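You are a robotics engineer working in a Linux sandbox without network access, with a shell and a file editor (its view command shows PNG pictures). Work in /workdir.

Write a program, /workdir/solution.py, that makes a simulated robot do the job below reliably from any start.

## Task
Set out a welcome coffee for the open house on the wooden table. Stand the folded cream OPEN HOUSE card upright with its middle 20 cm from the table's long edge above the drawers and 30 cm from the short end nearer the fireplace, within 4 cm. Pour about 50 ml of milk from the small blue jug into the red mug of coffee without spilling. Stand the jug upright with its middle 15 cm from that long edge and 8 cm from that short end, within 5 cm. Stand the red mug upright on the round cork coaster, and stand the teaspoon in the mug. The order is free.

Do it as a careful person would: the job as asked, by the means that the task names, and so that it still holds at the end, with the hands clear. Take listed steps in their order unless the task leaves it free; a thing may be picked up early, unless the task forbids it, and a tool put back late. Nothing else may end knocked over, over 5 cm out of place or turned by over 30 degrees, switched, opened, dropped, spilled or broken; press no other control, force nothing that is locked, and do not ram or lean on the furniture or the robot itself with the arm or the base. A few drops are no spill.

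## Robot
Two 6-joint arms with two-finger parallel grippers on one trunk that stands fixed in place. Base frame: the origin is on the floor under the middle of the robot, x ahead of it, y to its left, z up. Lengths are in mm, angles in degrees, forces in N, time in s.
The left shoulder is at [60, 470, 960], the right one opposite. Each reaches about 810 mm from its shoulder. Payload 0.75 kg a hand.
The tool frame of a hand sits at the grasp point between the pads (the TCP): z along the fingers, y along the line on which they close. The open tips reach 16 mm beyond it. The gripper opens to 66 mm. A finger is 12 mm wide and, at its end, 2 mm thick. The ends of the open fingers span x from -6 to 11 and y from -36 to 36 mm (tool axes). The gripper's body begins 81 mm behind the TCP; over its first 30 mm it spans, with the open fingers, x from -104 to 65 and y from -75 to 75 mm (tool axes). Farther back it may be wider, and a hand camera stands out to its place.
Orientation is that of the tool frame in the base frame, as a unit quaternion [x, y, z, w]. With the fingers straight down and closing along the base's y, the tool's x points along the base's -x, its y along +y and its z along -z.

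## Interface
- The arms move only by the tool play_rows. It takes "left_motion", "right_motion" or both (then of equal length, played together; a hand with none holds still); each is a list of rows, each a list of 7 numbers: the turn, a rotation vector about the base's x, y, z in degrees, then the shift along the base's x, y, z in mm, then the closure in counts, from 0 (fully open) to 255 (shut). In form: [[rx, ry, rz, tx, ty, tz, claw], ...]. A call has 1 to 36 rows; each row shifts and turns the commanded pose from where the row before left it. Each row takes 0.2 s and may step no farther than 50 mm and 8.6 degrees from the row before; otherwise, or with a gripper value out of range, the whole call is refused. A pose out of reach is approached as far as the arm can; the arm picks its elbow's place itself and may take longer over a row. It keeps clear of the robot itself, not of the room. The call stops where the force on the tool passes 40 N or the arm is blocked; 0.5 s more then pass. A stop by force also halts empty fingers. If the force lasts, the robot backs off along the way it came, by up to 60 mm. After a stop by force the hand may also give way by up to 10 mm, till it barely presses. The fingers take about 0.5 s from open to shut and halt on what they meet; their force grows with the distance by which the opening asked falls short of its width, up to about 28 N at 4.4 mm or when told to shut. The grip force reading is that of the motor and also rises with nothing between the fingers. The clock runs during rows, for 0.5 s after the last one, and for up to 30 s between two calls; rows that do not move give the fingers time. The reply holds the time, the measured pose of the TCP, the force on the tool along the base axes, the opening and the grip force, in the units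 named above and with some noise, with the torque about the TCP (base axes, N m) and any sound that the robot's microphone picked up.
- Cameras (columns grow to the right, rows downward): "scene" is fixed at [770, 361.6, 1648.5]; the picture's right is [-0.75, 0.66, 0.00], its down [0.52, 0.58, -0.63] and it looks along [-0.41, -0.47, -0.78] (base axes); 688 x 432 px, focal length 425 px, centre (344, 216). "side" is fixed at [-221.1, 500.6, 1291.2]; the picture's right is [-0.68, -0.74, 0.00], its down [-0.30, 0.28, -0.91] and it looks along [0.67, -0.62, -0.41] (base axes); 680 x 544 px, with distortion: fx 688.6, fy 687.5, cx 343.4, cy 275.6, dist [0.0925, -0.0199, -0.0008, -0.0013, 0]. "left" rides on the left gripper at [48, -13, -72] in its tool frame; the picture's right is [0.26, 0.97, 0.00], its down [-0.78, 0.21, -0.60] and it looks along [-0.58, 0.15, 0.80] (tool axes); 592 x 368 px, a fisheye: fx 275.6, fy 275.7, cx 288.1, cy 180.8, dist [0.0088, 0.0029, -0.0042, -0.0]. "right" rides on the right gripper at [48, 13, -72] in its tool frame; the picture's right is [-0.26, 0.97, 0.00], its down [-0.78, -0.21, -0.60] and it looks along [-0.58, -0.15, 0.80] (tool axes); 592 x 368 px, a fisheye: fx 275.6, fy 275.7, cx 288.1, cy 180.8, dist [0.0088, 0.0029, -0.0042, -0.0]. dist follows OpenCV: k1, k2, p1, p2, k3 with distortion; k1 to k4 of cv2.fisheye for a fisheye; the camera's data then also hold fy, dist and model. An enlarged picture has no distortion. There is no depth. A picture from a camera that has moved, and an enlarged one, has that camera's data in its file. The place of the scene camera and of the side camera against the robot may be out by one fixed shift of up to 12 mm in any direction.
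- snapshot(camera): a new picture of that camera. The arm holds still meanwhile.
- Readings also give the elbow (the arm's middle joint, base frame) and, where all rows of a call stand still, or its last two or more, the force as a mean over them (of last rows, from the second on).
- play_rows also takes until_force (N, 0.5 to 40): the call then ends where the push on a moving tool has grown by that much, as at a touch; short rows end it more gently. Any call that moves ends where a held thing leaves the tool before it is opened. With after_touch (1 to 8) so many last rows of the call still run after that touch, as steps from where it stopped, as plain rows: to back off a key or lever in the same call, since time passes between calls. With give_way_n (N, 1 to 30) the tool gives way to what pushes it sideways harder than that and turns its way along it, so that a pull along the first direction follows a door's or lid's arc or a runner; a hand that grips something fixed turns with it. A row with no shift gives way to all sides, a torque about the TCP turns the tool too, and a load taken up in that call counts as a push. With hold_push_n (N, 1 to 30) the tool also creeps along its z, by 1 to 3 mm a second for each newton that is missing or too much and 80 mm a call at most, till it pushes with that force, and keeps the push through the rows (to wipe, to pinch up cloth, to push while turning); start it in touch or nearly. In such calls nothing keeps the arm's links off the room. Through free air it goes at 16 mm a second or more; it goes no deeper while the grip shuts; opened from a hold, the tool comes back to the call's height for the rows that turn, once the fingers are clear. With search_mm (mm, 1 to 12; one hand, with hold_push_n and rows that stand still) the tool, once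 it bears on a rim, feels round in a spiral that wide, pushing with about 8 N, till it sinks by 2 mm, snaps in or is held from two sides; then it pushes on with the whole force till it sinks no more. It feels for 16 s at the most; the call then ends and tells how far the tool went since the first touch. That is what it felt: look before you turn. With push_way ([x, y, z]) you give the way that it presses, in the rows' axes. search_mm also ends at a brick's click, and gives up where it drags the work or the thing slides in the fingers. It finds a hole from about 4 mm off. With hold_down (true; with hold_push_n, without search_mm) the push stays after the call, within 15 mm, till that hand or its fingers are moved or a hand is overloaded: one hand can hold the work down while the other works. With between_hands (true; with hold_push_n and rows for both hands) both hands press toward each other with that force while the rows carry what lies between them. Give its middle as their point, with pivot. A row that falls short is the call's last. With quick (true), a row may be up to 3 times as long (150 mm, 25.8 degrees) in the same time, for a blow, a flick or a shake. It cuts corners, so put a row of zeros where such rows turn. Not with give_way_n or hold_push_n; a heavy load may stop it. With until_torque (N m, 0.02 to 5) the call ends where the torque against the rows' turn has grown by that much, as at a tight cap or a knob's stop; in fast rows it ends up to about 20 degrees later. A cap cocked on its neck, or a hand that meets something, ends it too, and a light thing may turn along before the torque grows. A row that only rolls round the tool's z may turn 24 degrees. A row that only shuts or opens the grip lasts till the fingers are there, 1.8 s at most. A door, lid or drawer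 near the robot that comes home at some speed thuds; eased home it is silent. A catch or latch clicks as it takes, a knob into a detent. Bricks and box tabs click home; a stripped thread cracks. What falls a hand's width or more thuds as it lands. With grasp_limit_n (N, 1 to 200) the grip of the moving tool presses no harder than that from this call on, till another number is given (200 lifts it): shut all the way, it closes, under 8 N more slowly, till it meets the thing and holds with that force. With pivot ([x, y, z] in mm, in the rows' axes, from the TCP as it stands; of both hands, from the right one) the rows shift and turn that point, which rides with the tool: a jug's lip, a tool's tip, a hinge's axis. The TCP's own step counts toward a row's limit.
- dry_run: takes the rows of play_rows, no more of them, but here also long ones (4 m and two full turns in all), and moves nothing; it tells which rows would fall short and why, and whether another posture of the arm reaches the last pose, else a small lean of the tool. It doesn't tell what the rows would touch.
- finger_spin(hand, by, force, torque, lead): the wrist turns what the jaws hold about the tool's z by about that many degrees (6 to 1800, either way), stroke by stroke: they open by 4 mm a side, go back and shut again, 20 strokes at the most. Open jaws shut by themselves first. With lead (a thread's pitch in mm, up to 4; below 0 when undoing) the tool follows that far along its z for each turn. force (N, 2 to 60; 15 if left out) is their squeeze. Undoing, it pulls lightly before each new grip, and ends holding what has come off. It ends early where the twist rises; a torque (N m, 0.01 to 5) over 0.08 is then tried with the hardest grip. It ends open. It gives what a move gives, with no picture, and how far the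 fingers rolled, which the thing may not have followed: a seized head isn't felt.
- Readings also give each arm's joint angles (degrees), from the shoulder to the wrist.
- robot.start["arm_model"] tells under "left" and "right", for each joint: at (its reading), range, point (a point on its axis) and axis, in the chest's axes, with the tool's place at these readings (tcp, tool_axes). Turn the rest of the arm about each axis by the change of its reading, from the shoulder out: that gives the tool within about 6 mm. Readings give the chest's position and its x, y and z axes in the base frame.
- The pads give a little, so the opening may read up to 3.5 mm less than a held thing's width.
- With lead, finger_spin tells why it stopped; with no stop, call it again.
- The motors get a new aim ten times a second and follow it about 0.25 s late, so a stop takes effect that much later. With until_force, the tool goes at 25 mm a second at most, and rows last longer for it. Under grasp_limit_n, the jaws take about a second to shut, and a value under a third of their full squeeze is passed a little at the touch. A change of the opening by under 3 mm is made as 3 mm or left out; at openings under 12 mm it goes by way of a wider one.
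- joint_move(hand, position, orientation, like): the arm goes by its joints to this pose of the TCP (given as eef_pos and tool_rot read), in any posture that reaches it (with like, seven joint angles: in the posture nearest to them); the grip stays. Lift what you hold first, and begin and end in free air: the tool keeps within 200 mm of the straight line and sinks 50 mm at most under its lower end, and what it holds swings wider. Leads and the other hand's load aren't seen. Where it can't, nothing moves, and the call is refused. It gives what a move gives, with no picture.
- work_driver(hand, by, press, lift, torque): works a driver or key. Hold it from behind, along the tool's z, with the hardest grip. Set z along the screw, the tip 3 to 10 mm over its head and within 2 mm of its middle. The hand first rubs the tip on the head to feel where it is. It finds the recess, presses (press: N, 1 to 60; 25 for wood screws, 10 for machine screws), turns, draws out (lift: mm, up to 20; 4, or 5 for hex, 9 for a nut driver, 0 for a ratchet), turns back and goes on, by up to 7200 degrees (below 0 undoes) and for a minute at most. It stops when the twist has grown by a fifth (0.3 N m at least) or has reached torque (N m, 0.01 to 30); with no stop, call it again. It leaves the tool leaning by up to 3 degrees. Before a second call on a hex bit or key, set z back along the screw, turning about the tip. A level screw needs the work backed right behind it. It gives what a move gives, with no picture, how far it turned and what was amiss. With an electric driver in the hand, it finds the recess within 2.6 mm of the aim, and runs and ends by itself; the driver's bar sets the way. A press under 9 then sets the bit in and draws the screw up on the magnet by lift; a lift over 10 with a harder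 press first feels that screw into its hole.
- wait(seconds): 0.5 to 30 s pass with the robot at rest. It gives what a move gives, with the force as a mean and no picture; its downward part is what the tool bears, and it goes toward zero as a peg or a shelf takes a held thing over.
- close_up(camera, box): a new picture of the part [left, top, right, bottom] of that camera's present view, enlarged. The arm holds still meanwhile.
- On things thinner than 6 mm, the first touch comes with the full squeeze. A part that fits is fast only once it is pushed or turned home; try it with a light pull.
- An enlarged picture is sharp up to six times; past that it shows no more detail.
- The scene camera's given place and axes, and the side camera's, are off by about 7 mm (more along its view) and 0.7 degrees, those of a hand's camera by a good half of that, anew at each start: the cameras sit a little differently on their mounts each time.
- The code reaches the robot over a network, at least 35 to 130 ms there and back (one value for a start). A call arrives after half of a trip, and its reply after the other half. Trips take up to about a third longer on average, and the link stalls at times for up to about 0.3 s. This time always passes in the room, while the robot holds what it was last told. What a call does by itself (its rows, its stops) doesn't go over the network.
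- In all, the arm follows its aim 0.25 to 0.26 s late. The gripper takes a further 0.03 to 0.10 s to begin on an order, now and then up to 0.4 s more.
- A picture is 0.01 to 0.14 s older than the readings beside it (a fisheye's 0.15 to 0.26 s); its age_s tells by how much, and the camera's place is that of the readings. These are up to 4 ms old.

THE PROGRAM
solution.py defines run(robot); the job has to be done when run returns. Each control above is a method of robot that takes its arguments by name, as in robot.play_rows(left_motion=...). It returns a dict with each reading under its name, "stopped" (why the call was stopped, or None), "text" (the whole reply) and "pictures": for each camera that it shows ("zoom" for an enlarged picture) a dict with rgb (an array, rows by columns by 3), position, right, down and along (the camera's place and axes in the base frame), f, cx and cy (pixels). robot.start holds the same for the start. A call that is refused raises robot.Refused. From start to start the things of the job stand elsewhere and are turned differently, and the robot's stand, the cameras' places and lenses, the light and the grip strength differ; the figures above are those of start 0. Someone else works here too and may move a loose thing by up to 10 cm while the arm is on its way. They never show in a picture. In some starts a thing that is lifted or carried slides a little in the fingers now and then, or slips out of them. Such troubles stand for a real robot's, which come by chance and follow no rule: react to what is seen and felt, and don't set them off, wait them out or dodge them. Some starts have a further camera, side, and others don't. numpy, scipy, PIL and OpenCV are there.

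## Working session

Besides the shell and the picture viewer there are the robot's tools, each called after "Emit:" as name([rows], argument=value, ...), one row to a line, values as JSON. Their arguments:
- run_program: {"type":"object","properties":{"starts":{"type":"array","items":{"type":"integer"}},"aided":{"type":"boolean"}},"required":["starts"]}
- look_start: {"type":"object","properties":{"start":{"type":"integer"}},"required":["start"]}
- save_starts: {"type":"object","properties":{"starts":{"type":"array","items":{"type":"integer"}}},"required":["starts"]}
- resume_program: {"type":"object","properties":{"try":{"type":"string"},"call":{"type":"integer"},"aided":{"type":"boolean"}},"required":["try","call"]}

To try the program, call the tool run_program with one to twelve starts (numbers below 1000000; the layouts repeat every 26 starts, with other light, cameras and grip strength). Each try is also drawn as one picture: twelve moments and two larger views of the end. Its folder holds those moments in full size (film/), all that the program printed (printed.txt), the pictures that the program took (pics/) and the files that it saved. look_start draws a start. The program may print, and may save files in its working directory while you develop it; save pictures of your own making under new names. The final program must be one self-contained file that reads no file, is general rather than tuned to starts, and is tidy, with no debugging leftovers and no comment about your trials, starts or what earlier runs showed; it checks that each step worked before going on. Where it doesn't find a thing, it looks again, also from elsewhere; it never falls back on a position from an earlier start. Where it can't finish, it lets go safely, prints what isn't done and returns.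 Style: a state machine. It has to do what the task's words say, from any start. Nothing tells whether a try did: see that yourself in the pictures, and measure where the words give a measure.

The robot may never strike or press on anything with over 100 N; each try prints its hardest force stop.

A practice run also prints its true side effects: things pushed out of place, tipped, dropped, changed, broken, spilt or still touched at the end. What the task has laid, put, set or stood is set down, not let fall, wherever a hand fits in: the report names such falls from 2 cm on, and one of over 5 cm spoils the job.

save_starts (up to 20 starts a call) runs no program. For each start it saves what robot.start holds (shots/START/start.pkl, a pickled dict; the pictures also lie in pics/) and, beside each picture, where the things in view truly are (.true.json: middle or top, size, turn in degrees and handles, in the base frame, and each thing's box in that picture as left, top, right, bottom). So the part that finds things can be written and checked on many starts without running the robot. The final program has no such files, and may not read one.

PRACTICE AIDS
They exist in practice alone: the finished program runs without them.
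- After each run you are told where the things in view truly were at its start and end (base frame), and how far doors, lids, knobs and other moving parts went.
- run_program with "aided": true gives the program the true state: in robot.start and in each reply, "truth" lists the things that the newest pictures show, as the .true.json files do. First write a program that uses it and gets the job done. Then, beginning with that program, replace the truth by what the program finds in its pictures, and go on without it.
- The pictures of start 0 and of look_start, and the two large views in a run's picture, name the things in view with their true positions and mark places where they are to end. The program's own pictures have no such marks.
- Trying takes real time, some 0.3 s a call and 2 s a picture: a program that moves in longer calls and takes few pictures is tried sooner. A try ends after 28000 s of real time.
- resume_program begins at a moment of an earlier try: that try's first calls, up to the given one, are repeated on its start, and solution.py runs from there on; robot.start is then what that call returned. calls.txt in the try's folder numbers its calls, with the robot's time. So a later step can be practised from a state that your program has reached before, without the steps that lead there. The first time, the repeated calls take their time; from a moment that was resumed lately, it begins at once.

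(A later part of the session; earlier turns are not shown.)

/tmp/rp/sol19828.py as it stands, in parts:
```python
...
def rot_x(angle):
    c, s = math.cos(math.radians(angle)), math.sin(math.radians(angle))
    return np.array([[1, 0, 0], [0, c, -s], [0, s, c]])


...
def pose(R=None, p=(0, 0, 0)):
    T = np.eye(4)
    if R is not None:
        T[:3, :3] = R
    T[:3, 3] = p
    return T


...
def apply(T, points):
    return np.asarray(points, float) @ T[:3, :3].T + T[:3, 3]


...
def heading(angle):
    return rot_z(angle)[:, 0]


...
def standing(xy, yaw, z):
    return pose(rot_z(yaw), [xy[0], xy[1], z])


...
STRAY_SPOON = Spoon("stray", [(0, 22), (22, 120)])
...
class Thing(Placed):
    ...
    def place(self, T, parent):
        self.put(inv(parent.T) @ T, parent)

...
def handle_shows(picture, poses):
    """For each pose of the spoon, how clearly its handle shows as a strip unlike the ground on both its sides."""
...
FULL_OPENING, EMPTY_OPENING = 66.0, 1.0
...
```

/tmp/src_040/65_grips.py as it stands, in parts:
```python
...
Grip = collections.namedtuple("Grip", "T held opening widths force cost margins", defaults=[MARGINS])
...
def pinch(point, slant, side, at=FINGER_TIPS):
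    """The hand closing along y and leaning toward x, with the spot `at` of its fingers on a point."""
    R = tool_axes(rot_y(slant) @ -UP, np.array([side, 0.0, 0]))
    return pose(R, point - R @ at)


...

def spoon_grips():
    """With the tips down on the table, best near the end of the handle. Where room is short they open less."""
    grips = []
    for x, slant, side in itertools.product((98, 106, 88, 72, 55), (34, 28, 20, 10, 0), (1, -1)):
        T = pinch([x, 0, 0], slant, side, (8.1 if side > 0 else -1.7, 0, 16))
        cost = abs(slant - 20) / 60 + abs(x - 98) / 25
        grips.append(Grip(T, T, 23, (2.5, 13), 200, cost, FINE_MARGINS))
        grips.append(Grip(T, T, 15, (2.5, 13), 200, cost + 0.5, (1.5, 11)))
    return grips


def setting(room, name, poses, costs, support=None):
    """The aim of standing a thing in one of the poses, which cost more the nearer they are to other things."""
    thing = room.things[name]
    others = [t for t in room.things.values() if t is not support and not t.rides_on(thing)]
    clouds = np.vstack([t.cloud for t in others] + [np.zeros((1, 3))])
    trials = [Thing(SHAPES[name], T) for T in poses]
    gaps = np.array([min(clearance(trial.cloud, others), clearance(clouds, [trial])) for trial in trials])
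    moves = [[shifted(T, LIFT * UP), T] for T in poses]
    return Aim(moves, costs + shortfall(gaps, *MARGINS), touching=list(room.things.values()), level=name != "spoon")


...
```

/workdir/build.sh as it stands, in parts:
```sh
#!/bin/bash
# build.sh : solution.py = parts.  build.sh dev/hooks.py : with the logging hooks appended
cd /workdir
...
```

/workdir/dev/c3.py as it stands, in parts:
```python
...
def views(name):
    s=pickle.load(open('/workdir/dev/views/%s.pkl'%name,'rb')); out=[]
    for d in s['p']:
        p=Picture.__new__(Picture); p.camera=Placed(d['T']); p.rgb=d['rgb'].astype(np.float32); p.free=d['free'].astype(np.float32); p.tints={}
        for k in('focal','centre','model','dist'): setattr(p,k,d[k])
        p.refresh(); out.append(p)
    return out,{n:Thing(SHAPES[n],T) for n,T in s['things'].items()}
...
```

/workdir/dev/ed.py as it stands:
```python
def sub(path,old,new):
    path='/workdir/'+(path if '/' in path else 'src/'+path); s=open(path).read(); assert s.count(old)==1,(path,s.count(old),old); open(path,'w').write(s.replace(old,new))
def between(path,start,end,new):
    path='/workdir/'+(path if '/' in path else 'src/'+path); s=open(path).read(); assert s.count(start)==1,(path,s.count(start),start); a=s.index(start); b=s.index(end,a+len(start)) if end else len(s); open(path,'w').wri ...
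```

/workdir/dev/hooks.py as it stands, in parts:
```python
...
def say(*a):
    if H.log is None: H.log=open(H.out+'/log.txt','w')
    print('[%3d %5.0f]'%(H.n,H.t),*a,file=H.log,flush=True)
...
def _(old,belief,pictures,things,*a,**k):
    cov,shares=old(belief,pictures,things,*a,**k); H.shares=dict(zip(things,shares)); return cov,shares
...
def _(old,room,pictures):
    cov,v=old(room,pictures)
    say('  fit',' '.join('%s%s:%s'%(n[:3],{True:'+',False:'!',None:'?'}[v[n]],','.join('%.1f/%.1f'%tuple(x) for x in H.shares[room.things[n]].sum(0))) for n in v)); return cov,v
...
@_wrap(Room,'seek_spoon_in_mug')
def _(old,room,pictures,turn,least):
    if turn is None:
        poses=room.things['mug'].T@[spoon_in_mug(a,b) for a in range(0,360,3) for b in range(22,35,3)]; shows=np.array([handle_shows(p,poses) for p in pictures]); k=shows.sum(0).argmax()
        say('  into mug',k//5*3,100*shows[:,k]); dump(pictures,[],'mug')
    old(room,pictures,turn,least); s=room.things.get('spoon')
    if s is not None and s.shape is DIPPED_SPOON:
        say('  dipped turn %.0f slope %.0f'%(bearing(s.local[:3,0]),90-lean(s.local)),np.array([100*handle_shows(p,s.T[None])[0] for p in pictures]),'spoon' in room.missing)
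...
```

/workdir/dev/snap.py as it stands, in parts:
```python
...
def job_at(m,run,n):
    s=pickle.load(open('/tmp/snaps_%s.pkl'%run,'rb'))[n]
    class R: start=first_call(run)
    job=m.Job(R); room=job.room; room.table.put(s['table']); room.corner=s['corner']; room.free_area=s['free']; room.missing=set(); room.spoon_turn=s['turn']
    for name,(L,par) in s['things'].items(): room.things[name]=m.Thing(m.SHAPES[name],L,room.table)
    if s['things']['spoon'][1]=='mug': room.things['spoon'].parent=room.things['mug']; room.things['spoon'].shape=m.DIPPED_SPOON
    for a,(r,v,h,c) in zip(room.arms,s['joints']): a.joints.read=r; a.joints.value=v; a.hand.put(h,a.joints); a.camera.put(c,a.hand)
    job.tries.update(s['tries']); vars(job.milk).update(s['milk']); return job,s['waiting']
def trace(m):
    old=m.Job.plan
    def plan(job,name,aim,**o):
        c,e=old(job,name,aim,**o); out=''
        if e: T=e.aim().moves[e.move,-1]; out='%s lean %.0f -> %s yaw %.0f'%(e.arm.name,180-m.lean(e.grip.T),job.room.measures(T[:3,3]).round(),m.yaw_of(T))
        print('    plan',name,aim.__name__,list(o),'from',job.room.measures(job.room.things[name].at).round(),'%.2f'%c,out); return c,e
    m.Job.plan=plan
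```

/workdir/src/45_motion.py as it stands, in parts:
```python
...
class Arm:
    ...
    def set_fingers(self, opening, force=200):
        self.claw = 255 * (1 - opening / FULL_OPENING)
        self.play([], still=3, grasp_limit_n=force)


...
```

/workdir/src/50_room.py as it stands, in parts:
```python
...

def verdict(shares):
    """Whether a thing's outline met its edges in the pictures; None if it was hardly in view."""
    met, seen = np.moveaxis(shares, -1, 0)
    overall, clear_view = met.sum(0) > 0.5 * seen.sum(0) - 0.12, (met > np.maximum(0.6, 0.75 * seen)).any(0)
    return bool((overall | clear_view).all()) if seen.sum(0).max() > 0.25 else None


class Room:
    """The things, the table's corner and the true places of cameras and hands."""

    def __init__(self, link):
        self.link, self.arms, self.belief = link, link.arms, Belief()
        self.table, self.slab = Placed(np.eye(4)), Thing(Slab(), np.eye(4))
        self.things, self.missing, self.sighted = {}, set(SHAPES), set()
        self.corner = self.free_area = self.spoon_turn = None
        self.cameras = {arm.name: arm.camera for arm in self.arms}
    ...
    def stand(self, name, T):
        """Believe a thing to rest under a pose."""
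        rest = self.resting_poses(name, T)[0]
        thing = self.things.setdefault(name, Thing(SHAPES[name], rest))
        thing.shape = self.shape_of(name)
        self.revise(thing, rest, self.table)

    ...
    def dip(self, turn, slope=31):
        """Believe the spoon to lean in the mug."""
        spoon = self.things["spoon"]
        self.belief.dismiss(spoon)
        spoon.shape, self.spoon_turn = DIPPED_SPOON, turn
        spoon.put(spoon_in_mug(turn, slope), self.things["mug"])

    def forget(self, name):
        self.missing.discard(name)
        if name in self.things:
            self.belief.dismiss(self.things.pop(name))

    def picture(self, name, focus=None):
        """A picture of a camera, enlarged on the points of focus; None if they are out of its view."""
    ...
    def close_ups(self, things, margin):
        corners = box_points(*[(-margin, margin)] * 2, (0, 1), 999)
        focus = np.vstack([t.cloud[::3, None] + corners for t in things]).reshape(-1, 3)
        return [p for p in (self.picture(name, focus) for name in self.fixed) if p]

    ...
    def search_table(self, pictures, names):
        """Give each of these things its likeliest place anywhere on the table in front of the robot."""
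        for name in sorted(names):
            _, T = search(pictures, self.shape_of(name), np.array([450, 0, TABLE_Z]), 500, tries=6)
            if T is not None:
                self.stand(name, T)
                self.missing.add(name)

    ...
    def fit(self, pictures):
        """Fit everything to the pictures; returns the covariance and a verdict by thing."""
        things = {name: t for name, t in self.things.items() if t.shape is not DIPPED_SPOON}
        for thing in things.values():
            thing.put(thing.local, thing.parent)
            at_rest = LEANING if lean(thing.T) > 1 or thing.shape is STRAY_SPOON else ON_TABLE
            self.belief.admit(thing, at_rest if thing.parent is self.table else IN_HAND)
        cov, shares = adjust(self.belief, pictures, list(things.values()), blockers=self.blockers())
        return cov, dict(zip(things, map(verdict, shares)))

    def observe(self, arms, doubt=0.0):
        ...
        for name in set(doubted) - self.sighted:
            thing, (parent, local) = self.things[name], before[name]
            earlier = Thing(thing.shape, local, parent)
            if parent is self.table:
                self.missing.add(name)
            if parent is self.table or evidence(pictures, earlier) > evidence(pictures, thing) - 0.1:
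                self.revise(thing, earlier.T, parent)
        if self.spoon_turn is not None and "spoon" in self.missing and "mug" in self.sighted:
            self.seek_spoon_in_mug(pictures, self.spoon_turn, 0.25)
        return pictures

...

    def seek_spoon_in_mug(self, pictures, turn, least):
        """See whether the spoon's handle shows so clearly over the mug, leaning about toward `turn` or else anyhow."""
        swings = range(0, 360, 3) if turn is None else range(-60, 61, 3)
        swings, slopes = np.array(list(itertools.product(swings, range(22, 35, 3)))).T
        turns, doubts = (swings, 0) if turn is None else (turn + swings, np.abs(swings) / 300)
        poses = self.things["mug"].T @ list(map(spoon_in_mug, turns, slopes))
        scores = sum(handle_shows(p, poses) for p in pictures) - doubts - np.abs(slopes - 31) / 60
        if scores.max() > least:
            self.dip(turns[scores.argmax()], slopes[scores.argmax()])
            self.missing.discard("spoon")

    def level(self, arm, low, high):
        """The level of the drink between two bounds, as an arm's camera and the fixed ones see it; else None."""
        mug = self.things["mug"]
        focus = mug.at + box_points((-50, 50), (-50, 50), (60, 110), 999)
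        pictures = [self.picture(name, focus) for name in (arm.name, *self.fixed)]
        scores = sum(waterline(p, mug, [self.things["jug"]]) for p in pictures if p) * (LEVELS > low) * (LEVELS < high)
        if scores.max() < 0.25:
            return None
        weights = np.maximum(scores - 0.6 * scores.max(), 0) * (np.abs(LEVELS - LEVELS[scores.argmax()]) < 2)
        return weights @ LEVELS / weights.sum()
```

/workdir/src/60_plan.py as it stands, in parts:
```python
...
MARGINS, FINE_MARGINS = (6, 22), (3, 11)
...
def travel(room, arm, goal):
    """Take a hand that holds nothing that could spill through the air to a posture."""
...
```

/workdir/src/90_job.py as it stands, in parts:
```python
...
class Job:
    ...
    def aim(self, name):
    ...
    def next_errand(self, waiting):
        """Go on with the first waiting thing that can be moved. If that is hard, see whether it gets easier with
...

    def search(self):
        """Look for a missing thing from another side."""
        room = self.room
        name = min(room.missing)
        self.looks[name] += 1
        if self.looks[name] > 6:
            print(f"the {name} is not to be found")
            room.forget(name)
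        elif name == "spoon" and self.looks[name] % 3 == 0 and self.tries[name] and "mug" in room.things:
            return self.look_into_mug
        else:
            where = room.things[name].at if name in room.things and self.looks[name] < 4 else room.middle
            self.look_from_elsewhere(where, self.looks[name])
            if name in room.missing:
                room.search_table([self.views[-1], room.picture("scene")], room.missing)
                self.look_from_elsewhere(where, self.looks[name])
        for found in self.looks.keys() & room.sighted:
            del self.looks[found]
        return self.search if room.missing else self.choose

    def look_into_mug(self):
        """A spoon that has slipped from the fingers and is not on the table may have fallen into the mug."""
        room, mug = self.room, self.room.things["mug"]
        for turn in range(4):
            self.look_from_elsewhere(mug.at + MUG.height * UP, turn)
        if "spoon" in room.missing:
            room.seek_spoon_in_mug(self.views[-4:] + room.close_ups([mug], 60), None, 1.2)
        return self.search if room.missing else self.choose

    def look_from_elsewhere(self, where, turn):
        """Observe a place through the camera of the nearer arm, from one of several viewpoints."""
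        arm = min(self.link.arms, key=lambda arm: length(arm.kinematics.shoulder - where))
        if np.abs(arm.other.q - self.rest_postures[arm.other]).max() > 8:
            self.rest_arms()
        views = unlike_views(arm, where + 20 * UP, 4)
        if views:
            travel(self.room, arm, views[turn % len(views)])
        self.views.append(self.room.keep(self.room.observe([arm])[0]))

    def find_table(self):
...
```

View /tmp/m.png

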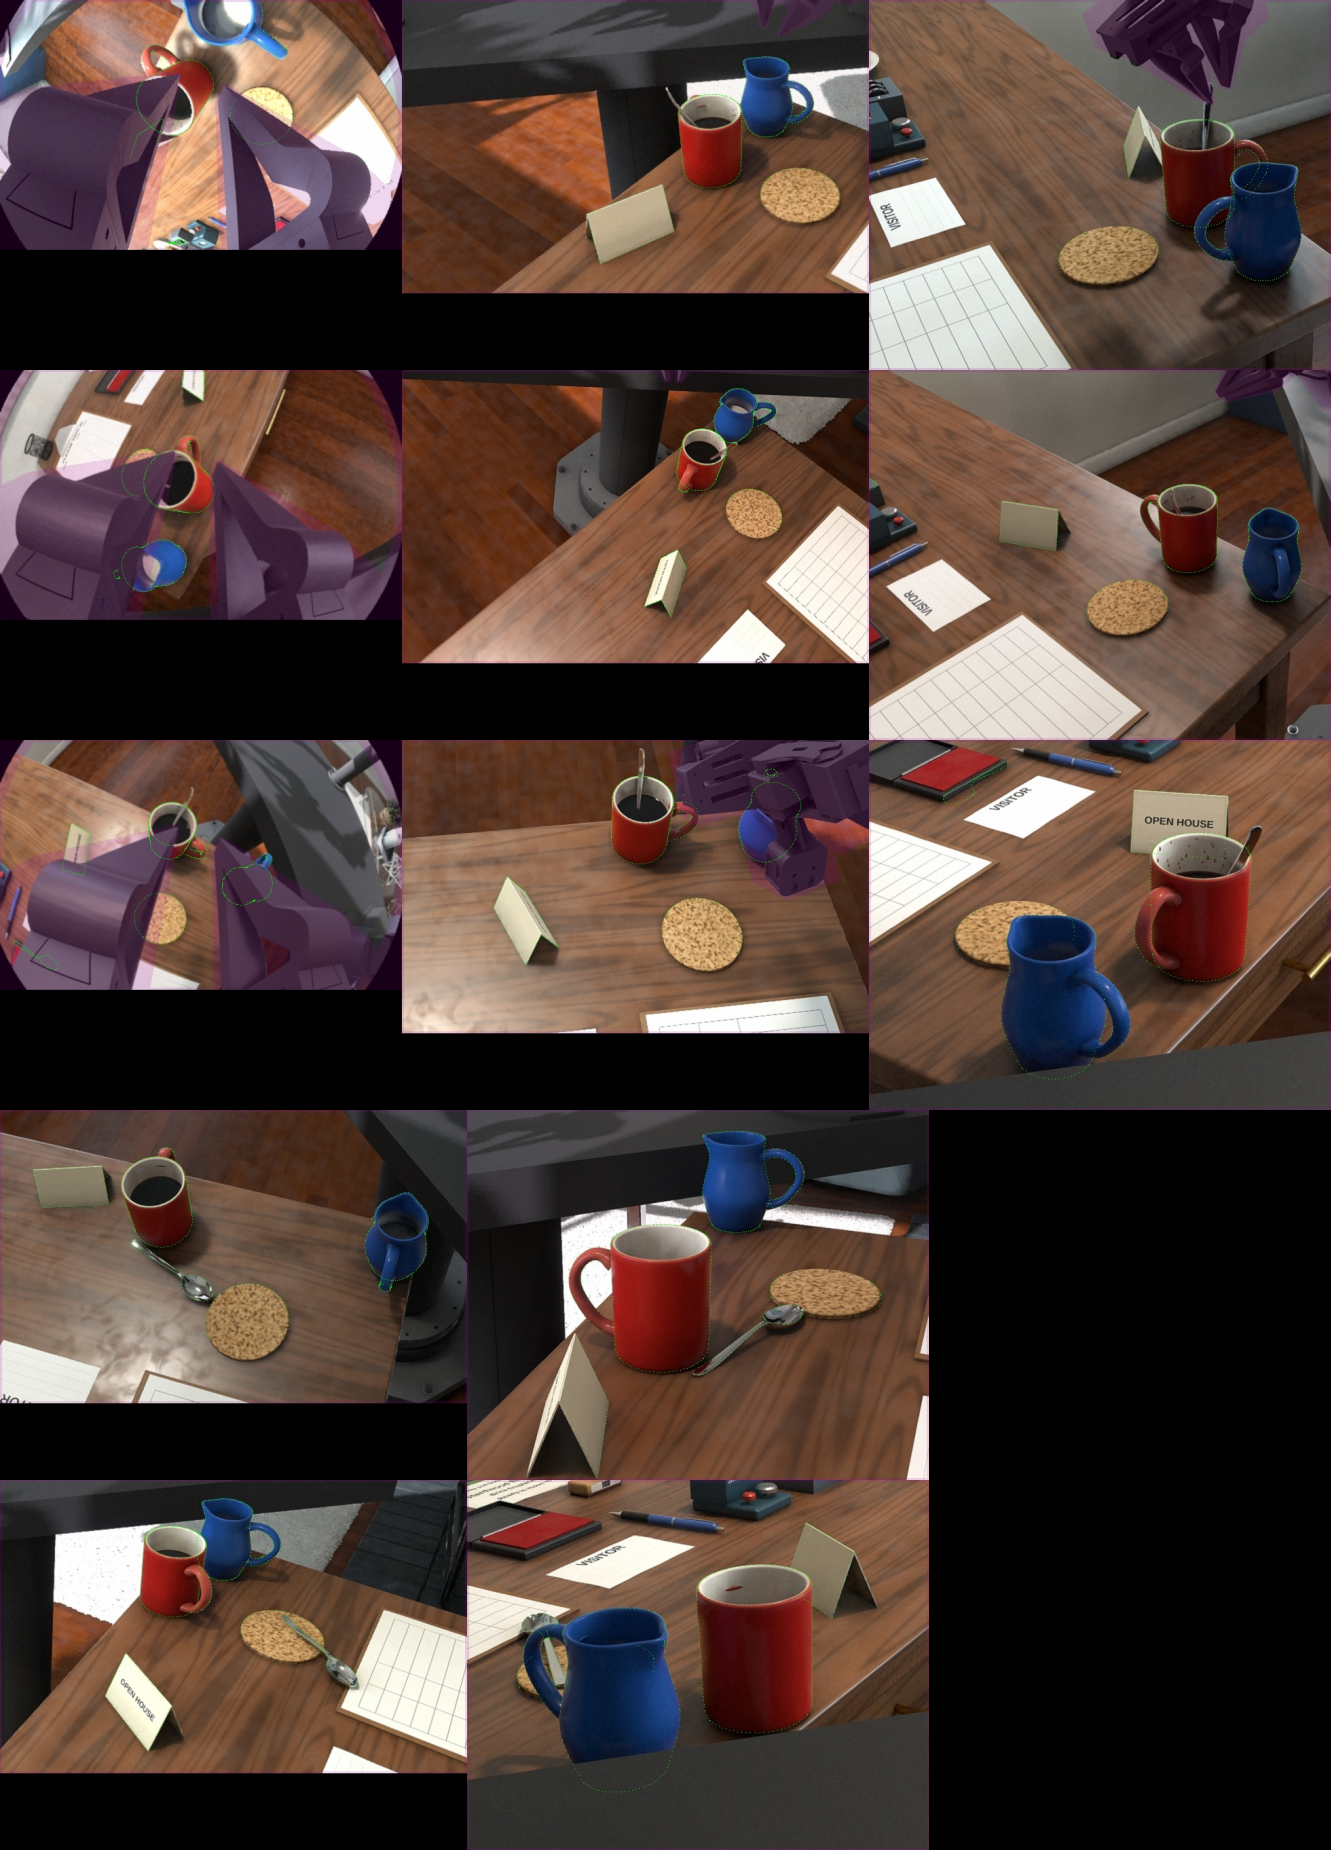

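View /tmp/m2.png

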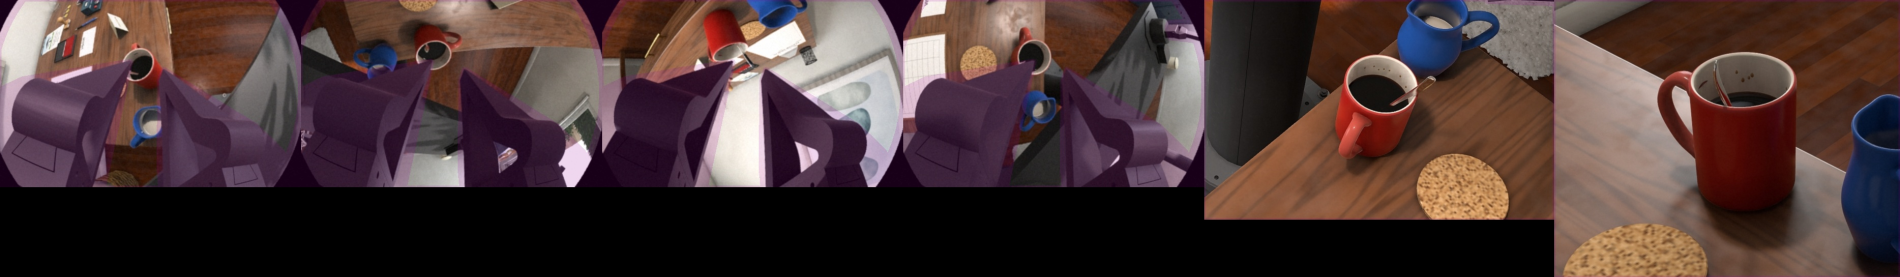

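```bash
cd /workdir/dev && cat > t_tmp.py <<'E'
from ed import *
between('50_room.py','def verdict(shares):','class Room','''def verdict(shares, least):
    """Whether a thing's outline met its edges in the pictures, with at least this share of each part;
    None if it was hardly in view."""
    met, seen = np.moveaxis(shares, -1, 0)
    overall, clear_view = met.sum(0) > 0.5 * seen.sum(0) - 0.12, (met > np.maximum(0.6, 0.75 * seen)).any(0)
    return bool(((overall | clear_view) & (met.sum(0) >= least)).all()) if seen.sum(0).max() > 0.25 else None


''')
sub('50_room.py','''        return cov, dict(zip(things, map(verdict, shares)))
''','''        # Much of the clutter looks a little like a spoon.
        least = [0.75 * (t.shape is STRAY_SPOON and name in self.missing) for name, t in things.items()]
        return cov, dict(zip(things, map(verdict, shares, least)))
''')
between('50_room.py','''    def seek_spoon_in_mug(self''','''    def level(self''','''    def seek_spoon_in_mug(self, pictures, turn=None):
        """See whether the spoon is in the mug, and which way it leans. Unless it was let go there, leaning toward
        `turn`, no single picture is trusted."""
        ranges = (range(0, 360, 3), range(16, 35, 3)) if turn is None else (range(-60, 61, 3), range(22, 35, 3))
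        swings, slopes = np.array(list(itertools.product(*ranges))).T
        turns = swings + (turn or 0)
        poses = self.things["mug"].T @ list(map(spoon_in_mug, turns, slopes))
        shows = np.array([handle_shows(p, poses) for p in pictures])
        doubts = shows.max(0) + 0.45 if turn is None else np.abs(swings) / 300 + np.abs(slopes - 31) / 60
        scores = shows.sum(0) - doubts
        if scores.max() > 0.25:
            self.dip(turns[scores.argmax()], slopes[scores.argmax()])
            self.missing.discard("spoon")

''')
sub('50_room.py','self.seek_spoon_in_mug(pictures, self.spoon_turn, 0.25)','self.seek_spoon_in_mug(pictures, self.spoon_turn)')
sub('90_job.py','room.close_ups([mug], 60), None, 1.2)','room.close_ups([mug], 60))')
between('90_job.py','''    def search(self):''','''    def look_into_mug''','''    def search(self):
        """Look for a missing thing from other sides: first about where it was, then all over the table."""
        room = self.room
        name = min(room.missing)
        self.looks[name] += 1
        looks = self.looks[name]
        if looks > 8:
            print(f"the {name} is not to be found")
            room.forget(name)
        elif name == "spoon" and looks % 3 == 0 and self.tries[name] and "mug" in room.things:
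            return self.look_into_mug
        else:
            if looks > 2 or name not in room.things:
                self.look_from_elsewhere(room.middle, looks)
                room.search_table([self.views[-1], room.picture("scene")], room.missing)
            self.look_from_elsewhere(room.things[name].at if name in room.things else room.middle, looks)
        for found in self.looks.keys() & room.sighted:
            del self.looks[found]
        return self.search if room.missing else self.choose

''')
sub('90_job.py','''            travel(self.room, arm, views[turn % len(views)])
''','''            travel(self.room, arm, views[turn % len(views)])
            arm.set_fingers(FULL_OPENING)
''')
between('65_grips.py','def spoon_grips():','def setting','''def spoon_grips():
    """With the tips down on the table, best near the end of the handle. Where room is short they open less.
    From a spot that is hard to get at, it is fetched by its arched neck with the hand leaning any way."""
    def hand(x, z, slant, roll, side):
        lowest = (8.1 if (side > 0) == (slant >= 0) else -1.7, 0, 16)
        return pose(rot_x(roll), [x, 0, z]) @ pinch(np.zeros(3), slant, side, lowest)

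    grips = []
    for x, slant, side in itertools.product((98, 106, 88, 72, 55), (34, 28, 20, 10, 0), (1, -1)):
        T, cost = hand(x, 0, slant, 0, side), abs(slant - 20) / 60 + abs(x - 98) / 25
        grips.append(Grip(T, T, 23, (2.5, 13), 200, cost, FINE_MARGINS))
        grips.append(Grip(T, T, 15, (2.5, 13), 200, cost + 0.5, (1.5, 11)))
    for slant, roll, side in itertools.product((0, 25, -25, 45, -45), (0, 14, -14, 28, -28), (1, -1)):
        T, held = (hand(48, 6, slant, angle, side) for angle in (roll, 0))
        grips.append(Grip(T, held, 15, (1.5, 13), 200, 2.2 + abs(slant) / 100 + abs(roll) / 25, (1.5, 11)))
    return grips


''')
sub('dev/hooks.py','''def _(old,room,pictures,turn,least):''','''def _(old,room,pictures,turn=None):''')
sub('dev/hooks.py','''range(22,35,3)]; shows=np.array([handle_shows(p,poses) for p in pictures]); k=shows.sum(0).argmax()
        say('  into mug',k//5*3,''','''range(16,35,3)]; shows=np.array([handle_shows(p,poses) for p in pictures]); k=(shows.sum(0)-shows.max(0)).argmax()
        say('  into mug',k//7*3,16+k%7*3,''')
sub('dev/hooks.py','old(room,pictures,turn,least)','old(room,pictures,turn)')
E
python t_tmp.py; cd ..; ./build.sh dev/hooks.py dev/droptest.py; awk 'length>120' src/*.py; cd dev; python t_550.py 043_start560 60;  python t_550.py 043_start561 60
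cat > t_551.py <<'E'
from snap import *
import sys,time
m=obs.mod(); trace(m)
for run,mid,yaw,z in (('043_start560',(506,88),113,0),('043_start561',(489,294),6,4.5),('042_start550',(584,205),49,3)):
    job,w=job_at(m,run,60); room=job.room
    true_c={'043_start560':(453,198),'043_start561':(453,269),'042_start550':(453,127)}[run]
    off=room.things['coaster'].at-[*true_c,760]
    T=m.standing(np.array([*mid,0])+off+48*m.heading(yaw),yaw+180,760+z); room.stand('spoon',T)
    if z: room.things['spoon'].place(T,room.table)
    t0=time.time(); e=job.next_errand(w); print(run,e.name,e.arm.name,e.aim.func.__name__,'tips',m.apply(e.grip.T,m.FINGER_TIPS),'z axis',e.grip.T[:3,2].round(2),'%.0f s'%(time.time()-t0))
E
python t_551.py
```

```text
2656 solution.py
saved
saved
    plan spoon aim [] from [168. 249.] inf 
    plan spoon aside_aim ['onward'] from [168. 249.] 3.18 left lean 25 -> [ 90. 160.] yaw 90
    plan spoon aim [] from [ 90. 160.] 1.01 left lean 28 -> [ 89. 320.] yaw -65
    plan mug aim [] from [ 86. 327.] 1.30 left lean 30 -> [191. 178.] yaw 0
    plan spoon aim [] from [168. 249.] inf 
    plan spoon aside_aim ['onward'] from [168. 249.] inf 
    plan jug aim [] from [62. 26.] inf 
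    plan card aim [] from [ 70. 462.] inf 
    plan mug aside_aim ['onward', 'clear_of'] from [ 86. 327.] 1.70 left lean 30 -> [195.  55.] yaw -120
    plan spoon aim [] from [168. 249.] inf 
    plan spoon aside_aim ['onward'] from [168. 249.] 2.80 left lean 25 -> [ 55. 195.] yaw 90
    plan spoon aim [] from [ 55. 195.] 1.04 left lean 0 -> [199.  54.] yaw -120
    plan jug aside_aim ['onward', 'clear_of'] from [62. 26.] 1.33 left lean 0 -> [55. 55.] yaw 30
    plan spoon aim [] from [168. 249.] inf 
    plan spoon aside_aim ['onward'] from [168. 249.] 3.23 left lean 25 -> [ 55. 195.] yaw 90
    plan spoon aim [] from [ 55. 195.] 2.32 left lean 28 -> [ 89. 320.] yaw -65
    plan card aside_aim ['onward', 'clear_of'] from [ 70. 462.] 7.95 right lean 25 -> [ 55. 440.] yaw -150
    plan spoon aim [] from [168. 249.] inf 
    plan spoon aside_aim ['onward'] from [168. 249.] 3.18 left lean 25 -> [ 90. 160.] yaw 90
    plan spoon aim [] from [ 90. 160.] 1.01 left lean 28 -> [ 89. 320.] yaw -65
043_start560 spoon left aside_aim tips [52.4  0.   8.1] z axis [ 0.4  0.  -0.9] 25 s
    plan spoon aim [] from [271. 218.] inf 
    plan spoon aside_aim ['onward'] from [271. 218.] 2.98 left lean 0 -> [195. 300.] yaw 180
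    plan spoon aim [] from [195. 300.] 2.33 left lean 0 -> [ 35. 184.] yaw 14
    plan mug aim [] from [ 41. 188.] inf 
    plan jug aim [] from [72. 78.] 1.43 left lean 20 -> [148. 138.] yaw 70
    plan spoon aim [] from [271. 218.] inf 
    plan spoon aside_aim ['onward'] from [271. 218.] 2.98 left lean 0 -> [195. 300.] yaw 180
    plan spoon aim [] from [195. 300.] 2.33 left lean 0 -> [ 35. 184.] yaw 14
    plan card aim [] from [105. 399.] 2.76 left lean 40 -> [200. 300.] yaw 30
    plan spoon aim [] from [271. 218.] inf 
    plan spoon aside_aim ['onward'] from [271. 218.] 3.44 left lean 25 -> [160. 370.] yaw 180
    plan spoon aim [] from [160. 370.] 0.78 left lean 0 -> [ 37. 186.] yaw 14
    plan mug aside_aim ['onward', 'clear_of'] from [ 41. 188.] inf 
    plan jug aside_aim ['onward', 'clear_of'] from [72. 78.] 0.70 left lean 0 -> [55. 90.] yaw 60
    plan spoon aim [] from [271. 218.] inf 
    plan spoon aside_aim ['onward'] from [271. 218.] 2.98 left lean 0 -> [195. 300.] yaw 180
    plan spoon aim [] from [195. 300.] 2.33 left lean 0 -> [ 35. 184.] yaw 14
    plan card aside_aim ['onward', 'clear_of'] from [105. 399.] 2.16 left lean 40 -> [125. 370.] yaw 0
    plan spoon aim [] from [271. 218.] inf 
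    plan spoon aside_aim ['onward'] from [271. 218.] 2.98 left lean 0 -> [195. 300.] yaw 180
    plan spoon aim [] from [195. 300.] 2.33 left lean 0 -> [ 35. 184.] yaw 14
043_start561 spoon left aside_aim tips [43.1  0.   6. ] z axis [ 0.  0. -1.] 38 s
    plan spoon aim [] from [385. 212.] inf 
    plan spoon aside_aim ['onward'] from [385. 212.] 3.93 left lean 14 -> [195.  90.] yaw -120
    plan spoon aim [] from [195.  90.] inf 
    plan mug aim [] from [ 38. 176.] 0.01 left lean 0 -> [189. 179.] yaw 45
    plan spoon aim [] from [385. 212.] inf 
    plan spoon aside_aim ['onward'] from [385. 212.] 4.39 left lean 37 -> [195.  55.] yaw -90
    plan spoon aim [] from [195.  55.] inf 
    plan jug aim [] from [51. 41.] 6.06 left lean 10 -> [135. 244.] yaw 10
    plan spoon aim [] from [385. 212.] inf 
    plan spoon aside_aim ['onward'] from [385. 212.] 5.16 left lean 28 -> [195. 300.] yaw 180
    plan spoon aim [] from [195. 300.] inf 
    plan card aim [] from [133. 373.] 0.86 right lean 40 -> [192. 308.] yaw 45
    plan spoon aim [] from [385. 212.] inf 
    plan spoon aside_aim ['onward'] from [385. 212.] 3.93 left lean 14 -> [195.  90.] yaw -120
    plan spoon aim [] from [195.  90.] inf 
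    plan mug aside_aim ['onward', 'clear_of'] from [ 38. 176.] 0.09 left lean 0 -> [ 55. 160.] yaw 60
    plan spoon aim [] from [385. 212.] inf 
    plan spoon aside_aim ['onward'] from [385. 212.] 4.19 left lean 14 -> [195.  55.] yaw -90
    plan spoon aim [] from [195.  55.] inf 
    plan jug aside_aim ['onward', 'clear_of'] from [51. 41.] 0.77 left lean 0 -> [55. 55.] yaw 60
    plan spoon aim [] from [385. 212.] inf 
    plan spoon aside_aim ['onward'] from [385. 212.] 4.05 left lean 14 -> [195.  90.] yaw -120
    plan spoon aim [] from [195.  90.] inf 
    plan card aside_aim ['onward', 'clear_of'] from [133. 373.] 1.09 right lean 40 -> [125. 370.] yaw 0
    plan spoon aim [] from [385. 212.] inf 
    plan spoon aside_aim ['onward'] from [385. 212.] 3.93 left lean 14 -> [195.  90.] yaw -120
    plan spoon aim [] from [195.  90.] inf 
    plan card aim [] from [133. 373.] 0.86 right lean 40 -> [192. 308.] yaw 45
042_start550 card right aim tips [-28.   0.  34.] z axis [ 0.6  0.  -0.8] 47 s
```

```bash
cd /workdir && ls && wc -l src/*.py && cat build.sh && cat dev/droptest.py && diff -r /tmp/src_040 src | wc -l
```

```text
__pycache__
build.sh
dev
m1.png
m2.png
pics
runs
shots
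solution.py
src
src_old
start0
    16 src/00_head.py
   126 src/10_geometry.py
   277 src/20_shapes.py
    85 src/25_belief.py
   369 src/30_vision.py
   144 src/40_arm.py
   172 src/45_motion.py
   292 src/50_room.py
   290 src/60_plan.py
   121 src/65_grips.py
   582 src/90_job.py
  2474 total
#!/bin/bash
# build.sh : solution.py = parts.  build.sh dev/hooks.py : with the logging hooks appended
cd /workdir
cat src/*.py $@ > solution.py
python -m py_compile solution.py && wc -l solution.py


# let the spoon fall a few times (on its way, or over the papers), and end once it is in the mug
_D=dict(n=0,most=4,since=0)
def _let_fall(job,how):
    arm=job.errand.arm; _D['n']+=1
    say('DROP',_D['n'],how,'after tries',job.tries['spoon'],'ends at',job.room.measures(apply(job.errand.thing.T,[Spoon.tip,Spoon.end])).ravel(),'low %.0f'%(job.errand.thing.cloud[:,2].min()-TABLE_Z))
    print('test drop',how,'after',job.tries['spoon'],'tries')
    job.tries['spoon']=1; job.misses.clear(); job.looks.clear()
    arm.set_fingers(14); arm.set_fingers(0)
    raise Trouble('let fall')
@_wrap(None,'travel')
def _(old,room,arm,goal):
    job=H.job; e=job.errand
    if not(e and e.name=='spoon' and arm.load is not None and e.aim.func.__name__=='aim' and _D['n']<_D['most']): return old(room,arm,goal)
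    _rng=_D.setdefault('rng',np.random.default_rng(int(abs(sum(job.link.robot.start['left_eef_pos'])*10))))
    if _rng.random()<0.25:
        for k in range(600):
            yaw=_rng.uniform(0,360); mid=room.spot(_rng.uniform(240,330),_rng.uniform(100,340))
            T=standing(mid-48*heading(yaw),yaw,TABLE_Z+35); cloud=apply(T,e.thing.shape.cloud); others=[t for t in room.things.values() if t is not e.thing]
            low=shifted(T,-30*UP)
            if arm.leeway(shifted(T,40*UP)@e.hold)>8 and arm.leeway(T@e.hold)>8 and clearance(cloud,others)>25 and hand_clearance(room,[T@e.hold],23,[e.thing])>12 and room.measures(cloud)[:,1].min()>50:
                old(room,arm,arm.solve(shifted(T,40*UP)@e.hold)); arm.go([T@e.hold],60); _let_fall(job,'over the papers')
    follow=arm.follow
    arm.follow=lambda path,speed: follow(path[:max(2,int(len(path)*_rng.uniform(0.1,1.1)))],speed)
    try: old(room,arm,goal)
    finally: del arm.follow
    _let_fall(job,'on its way')
@_wrap(Job,'choose')
def _(old,job):
    if job.done('spoon') or job.room.corner is not None and not job.may_try('spoon'): print('last tries',job.tries['spoon']); return job.finish
    return old(job)
@_wrap(Job,'grasp')
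def _(old,job):
    t=job.errand.thing; say('  grasp lean %.1f z'%lean(t.T),apply(t.T,[[0,0,0],[110,0,0]])[:,2]-TABLE_Z,'truth',{k:H.truth.get('teaspoon',{}).get(k) for k in('centre','tilt','foot_top_z')},'ends',job.room.measures(apply(t.T,[Spoon.tip,Spoon.end])).ravel())
    return old(job)
178
```

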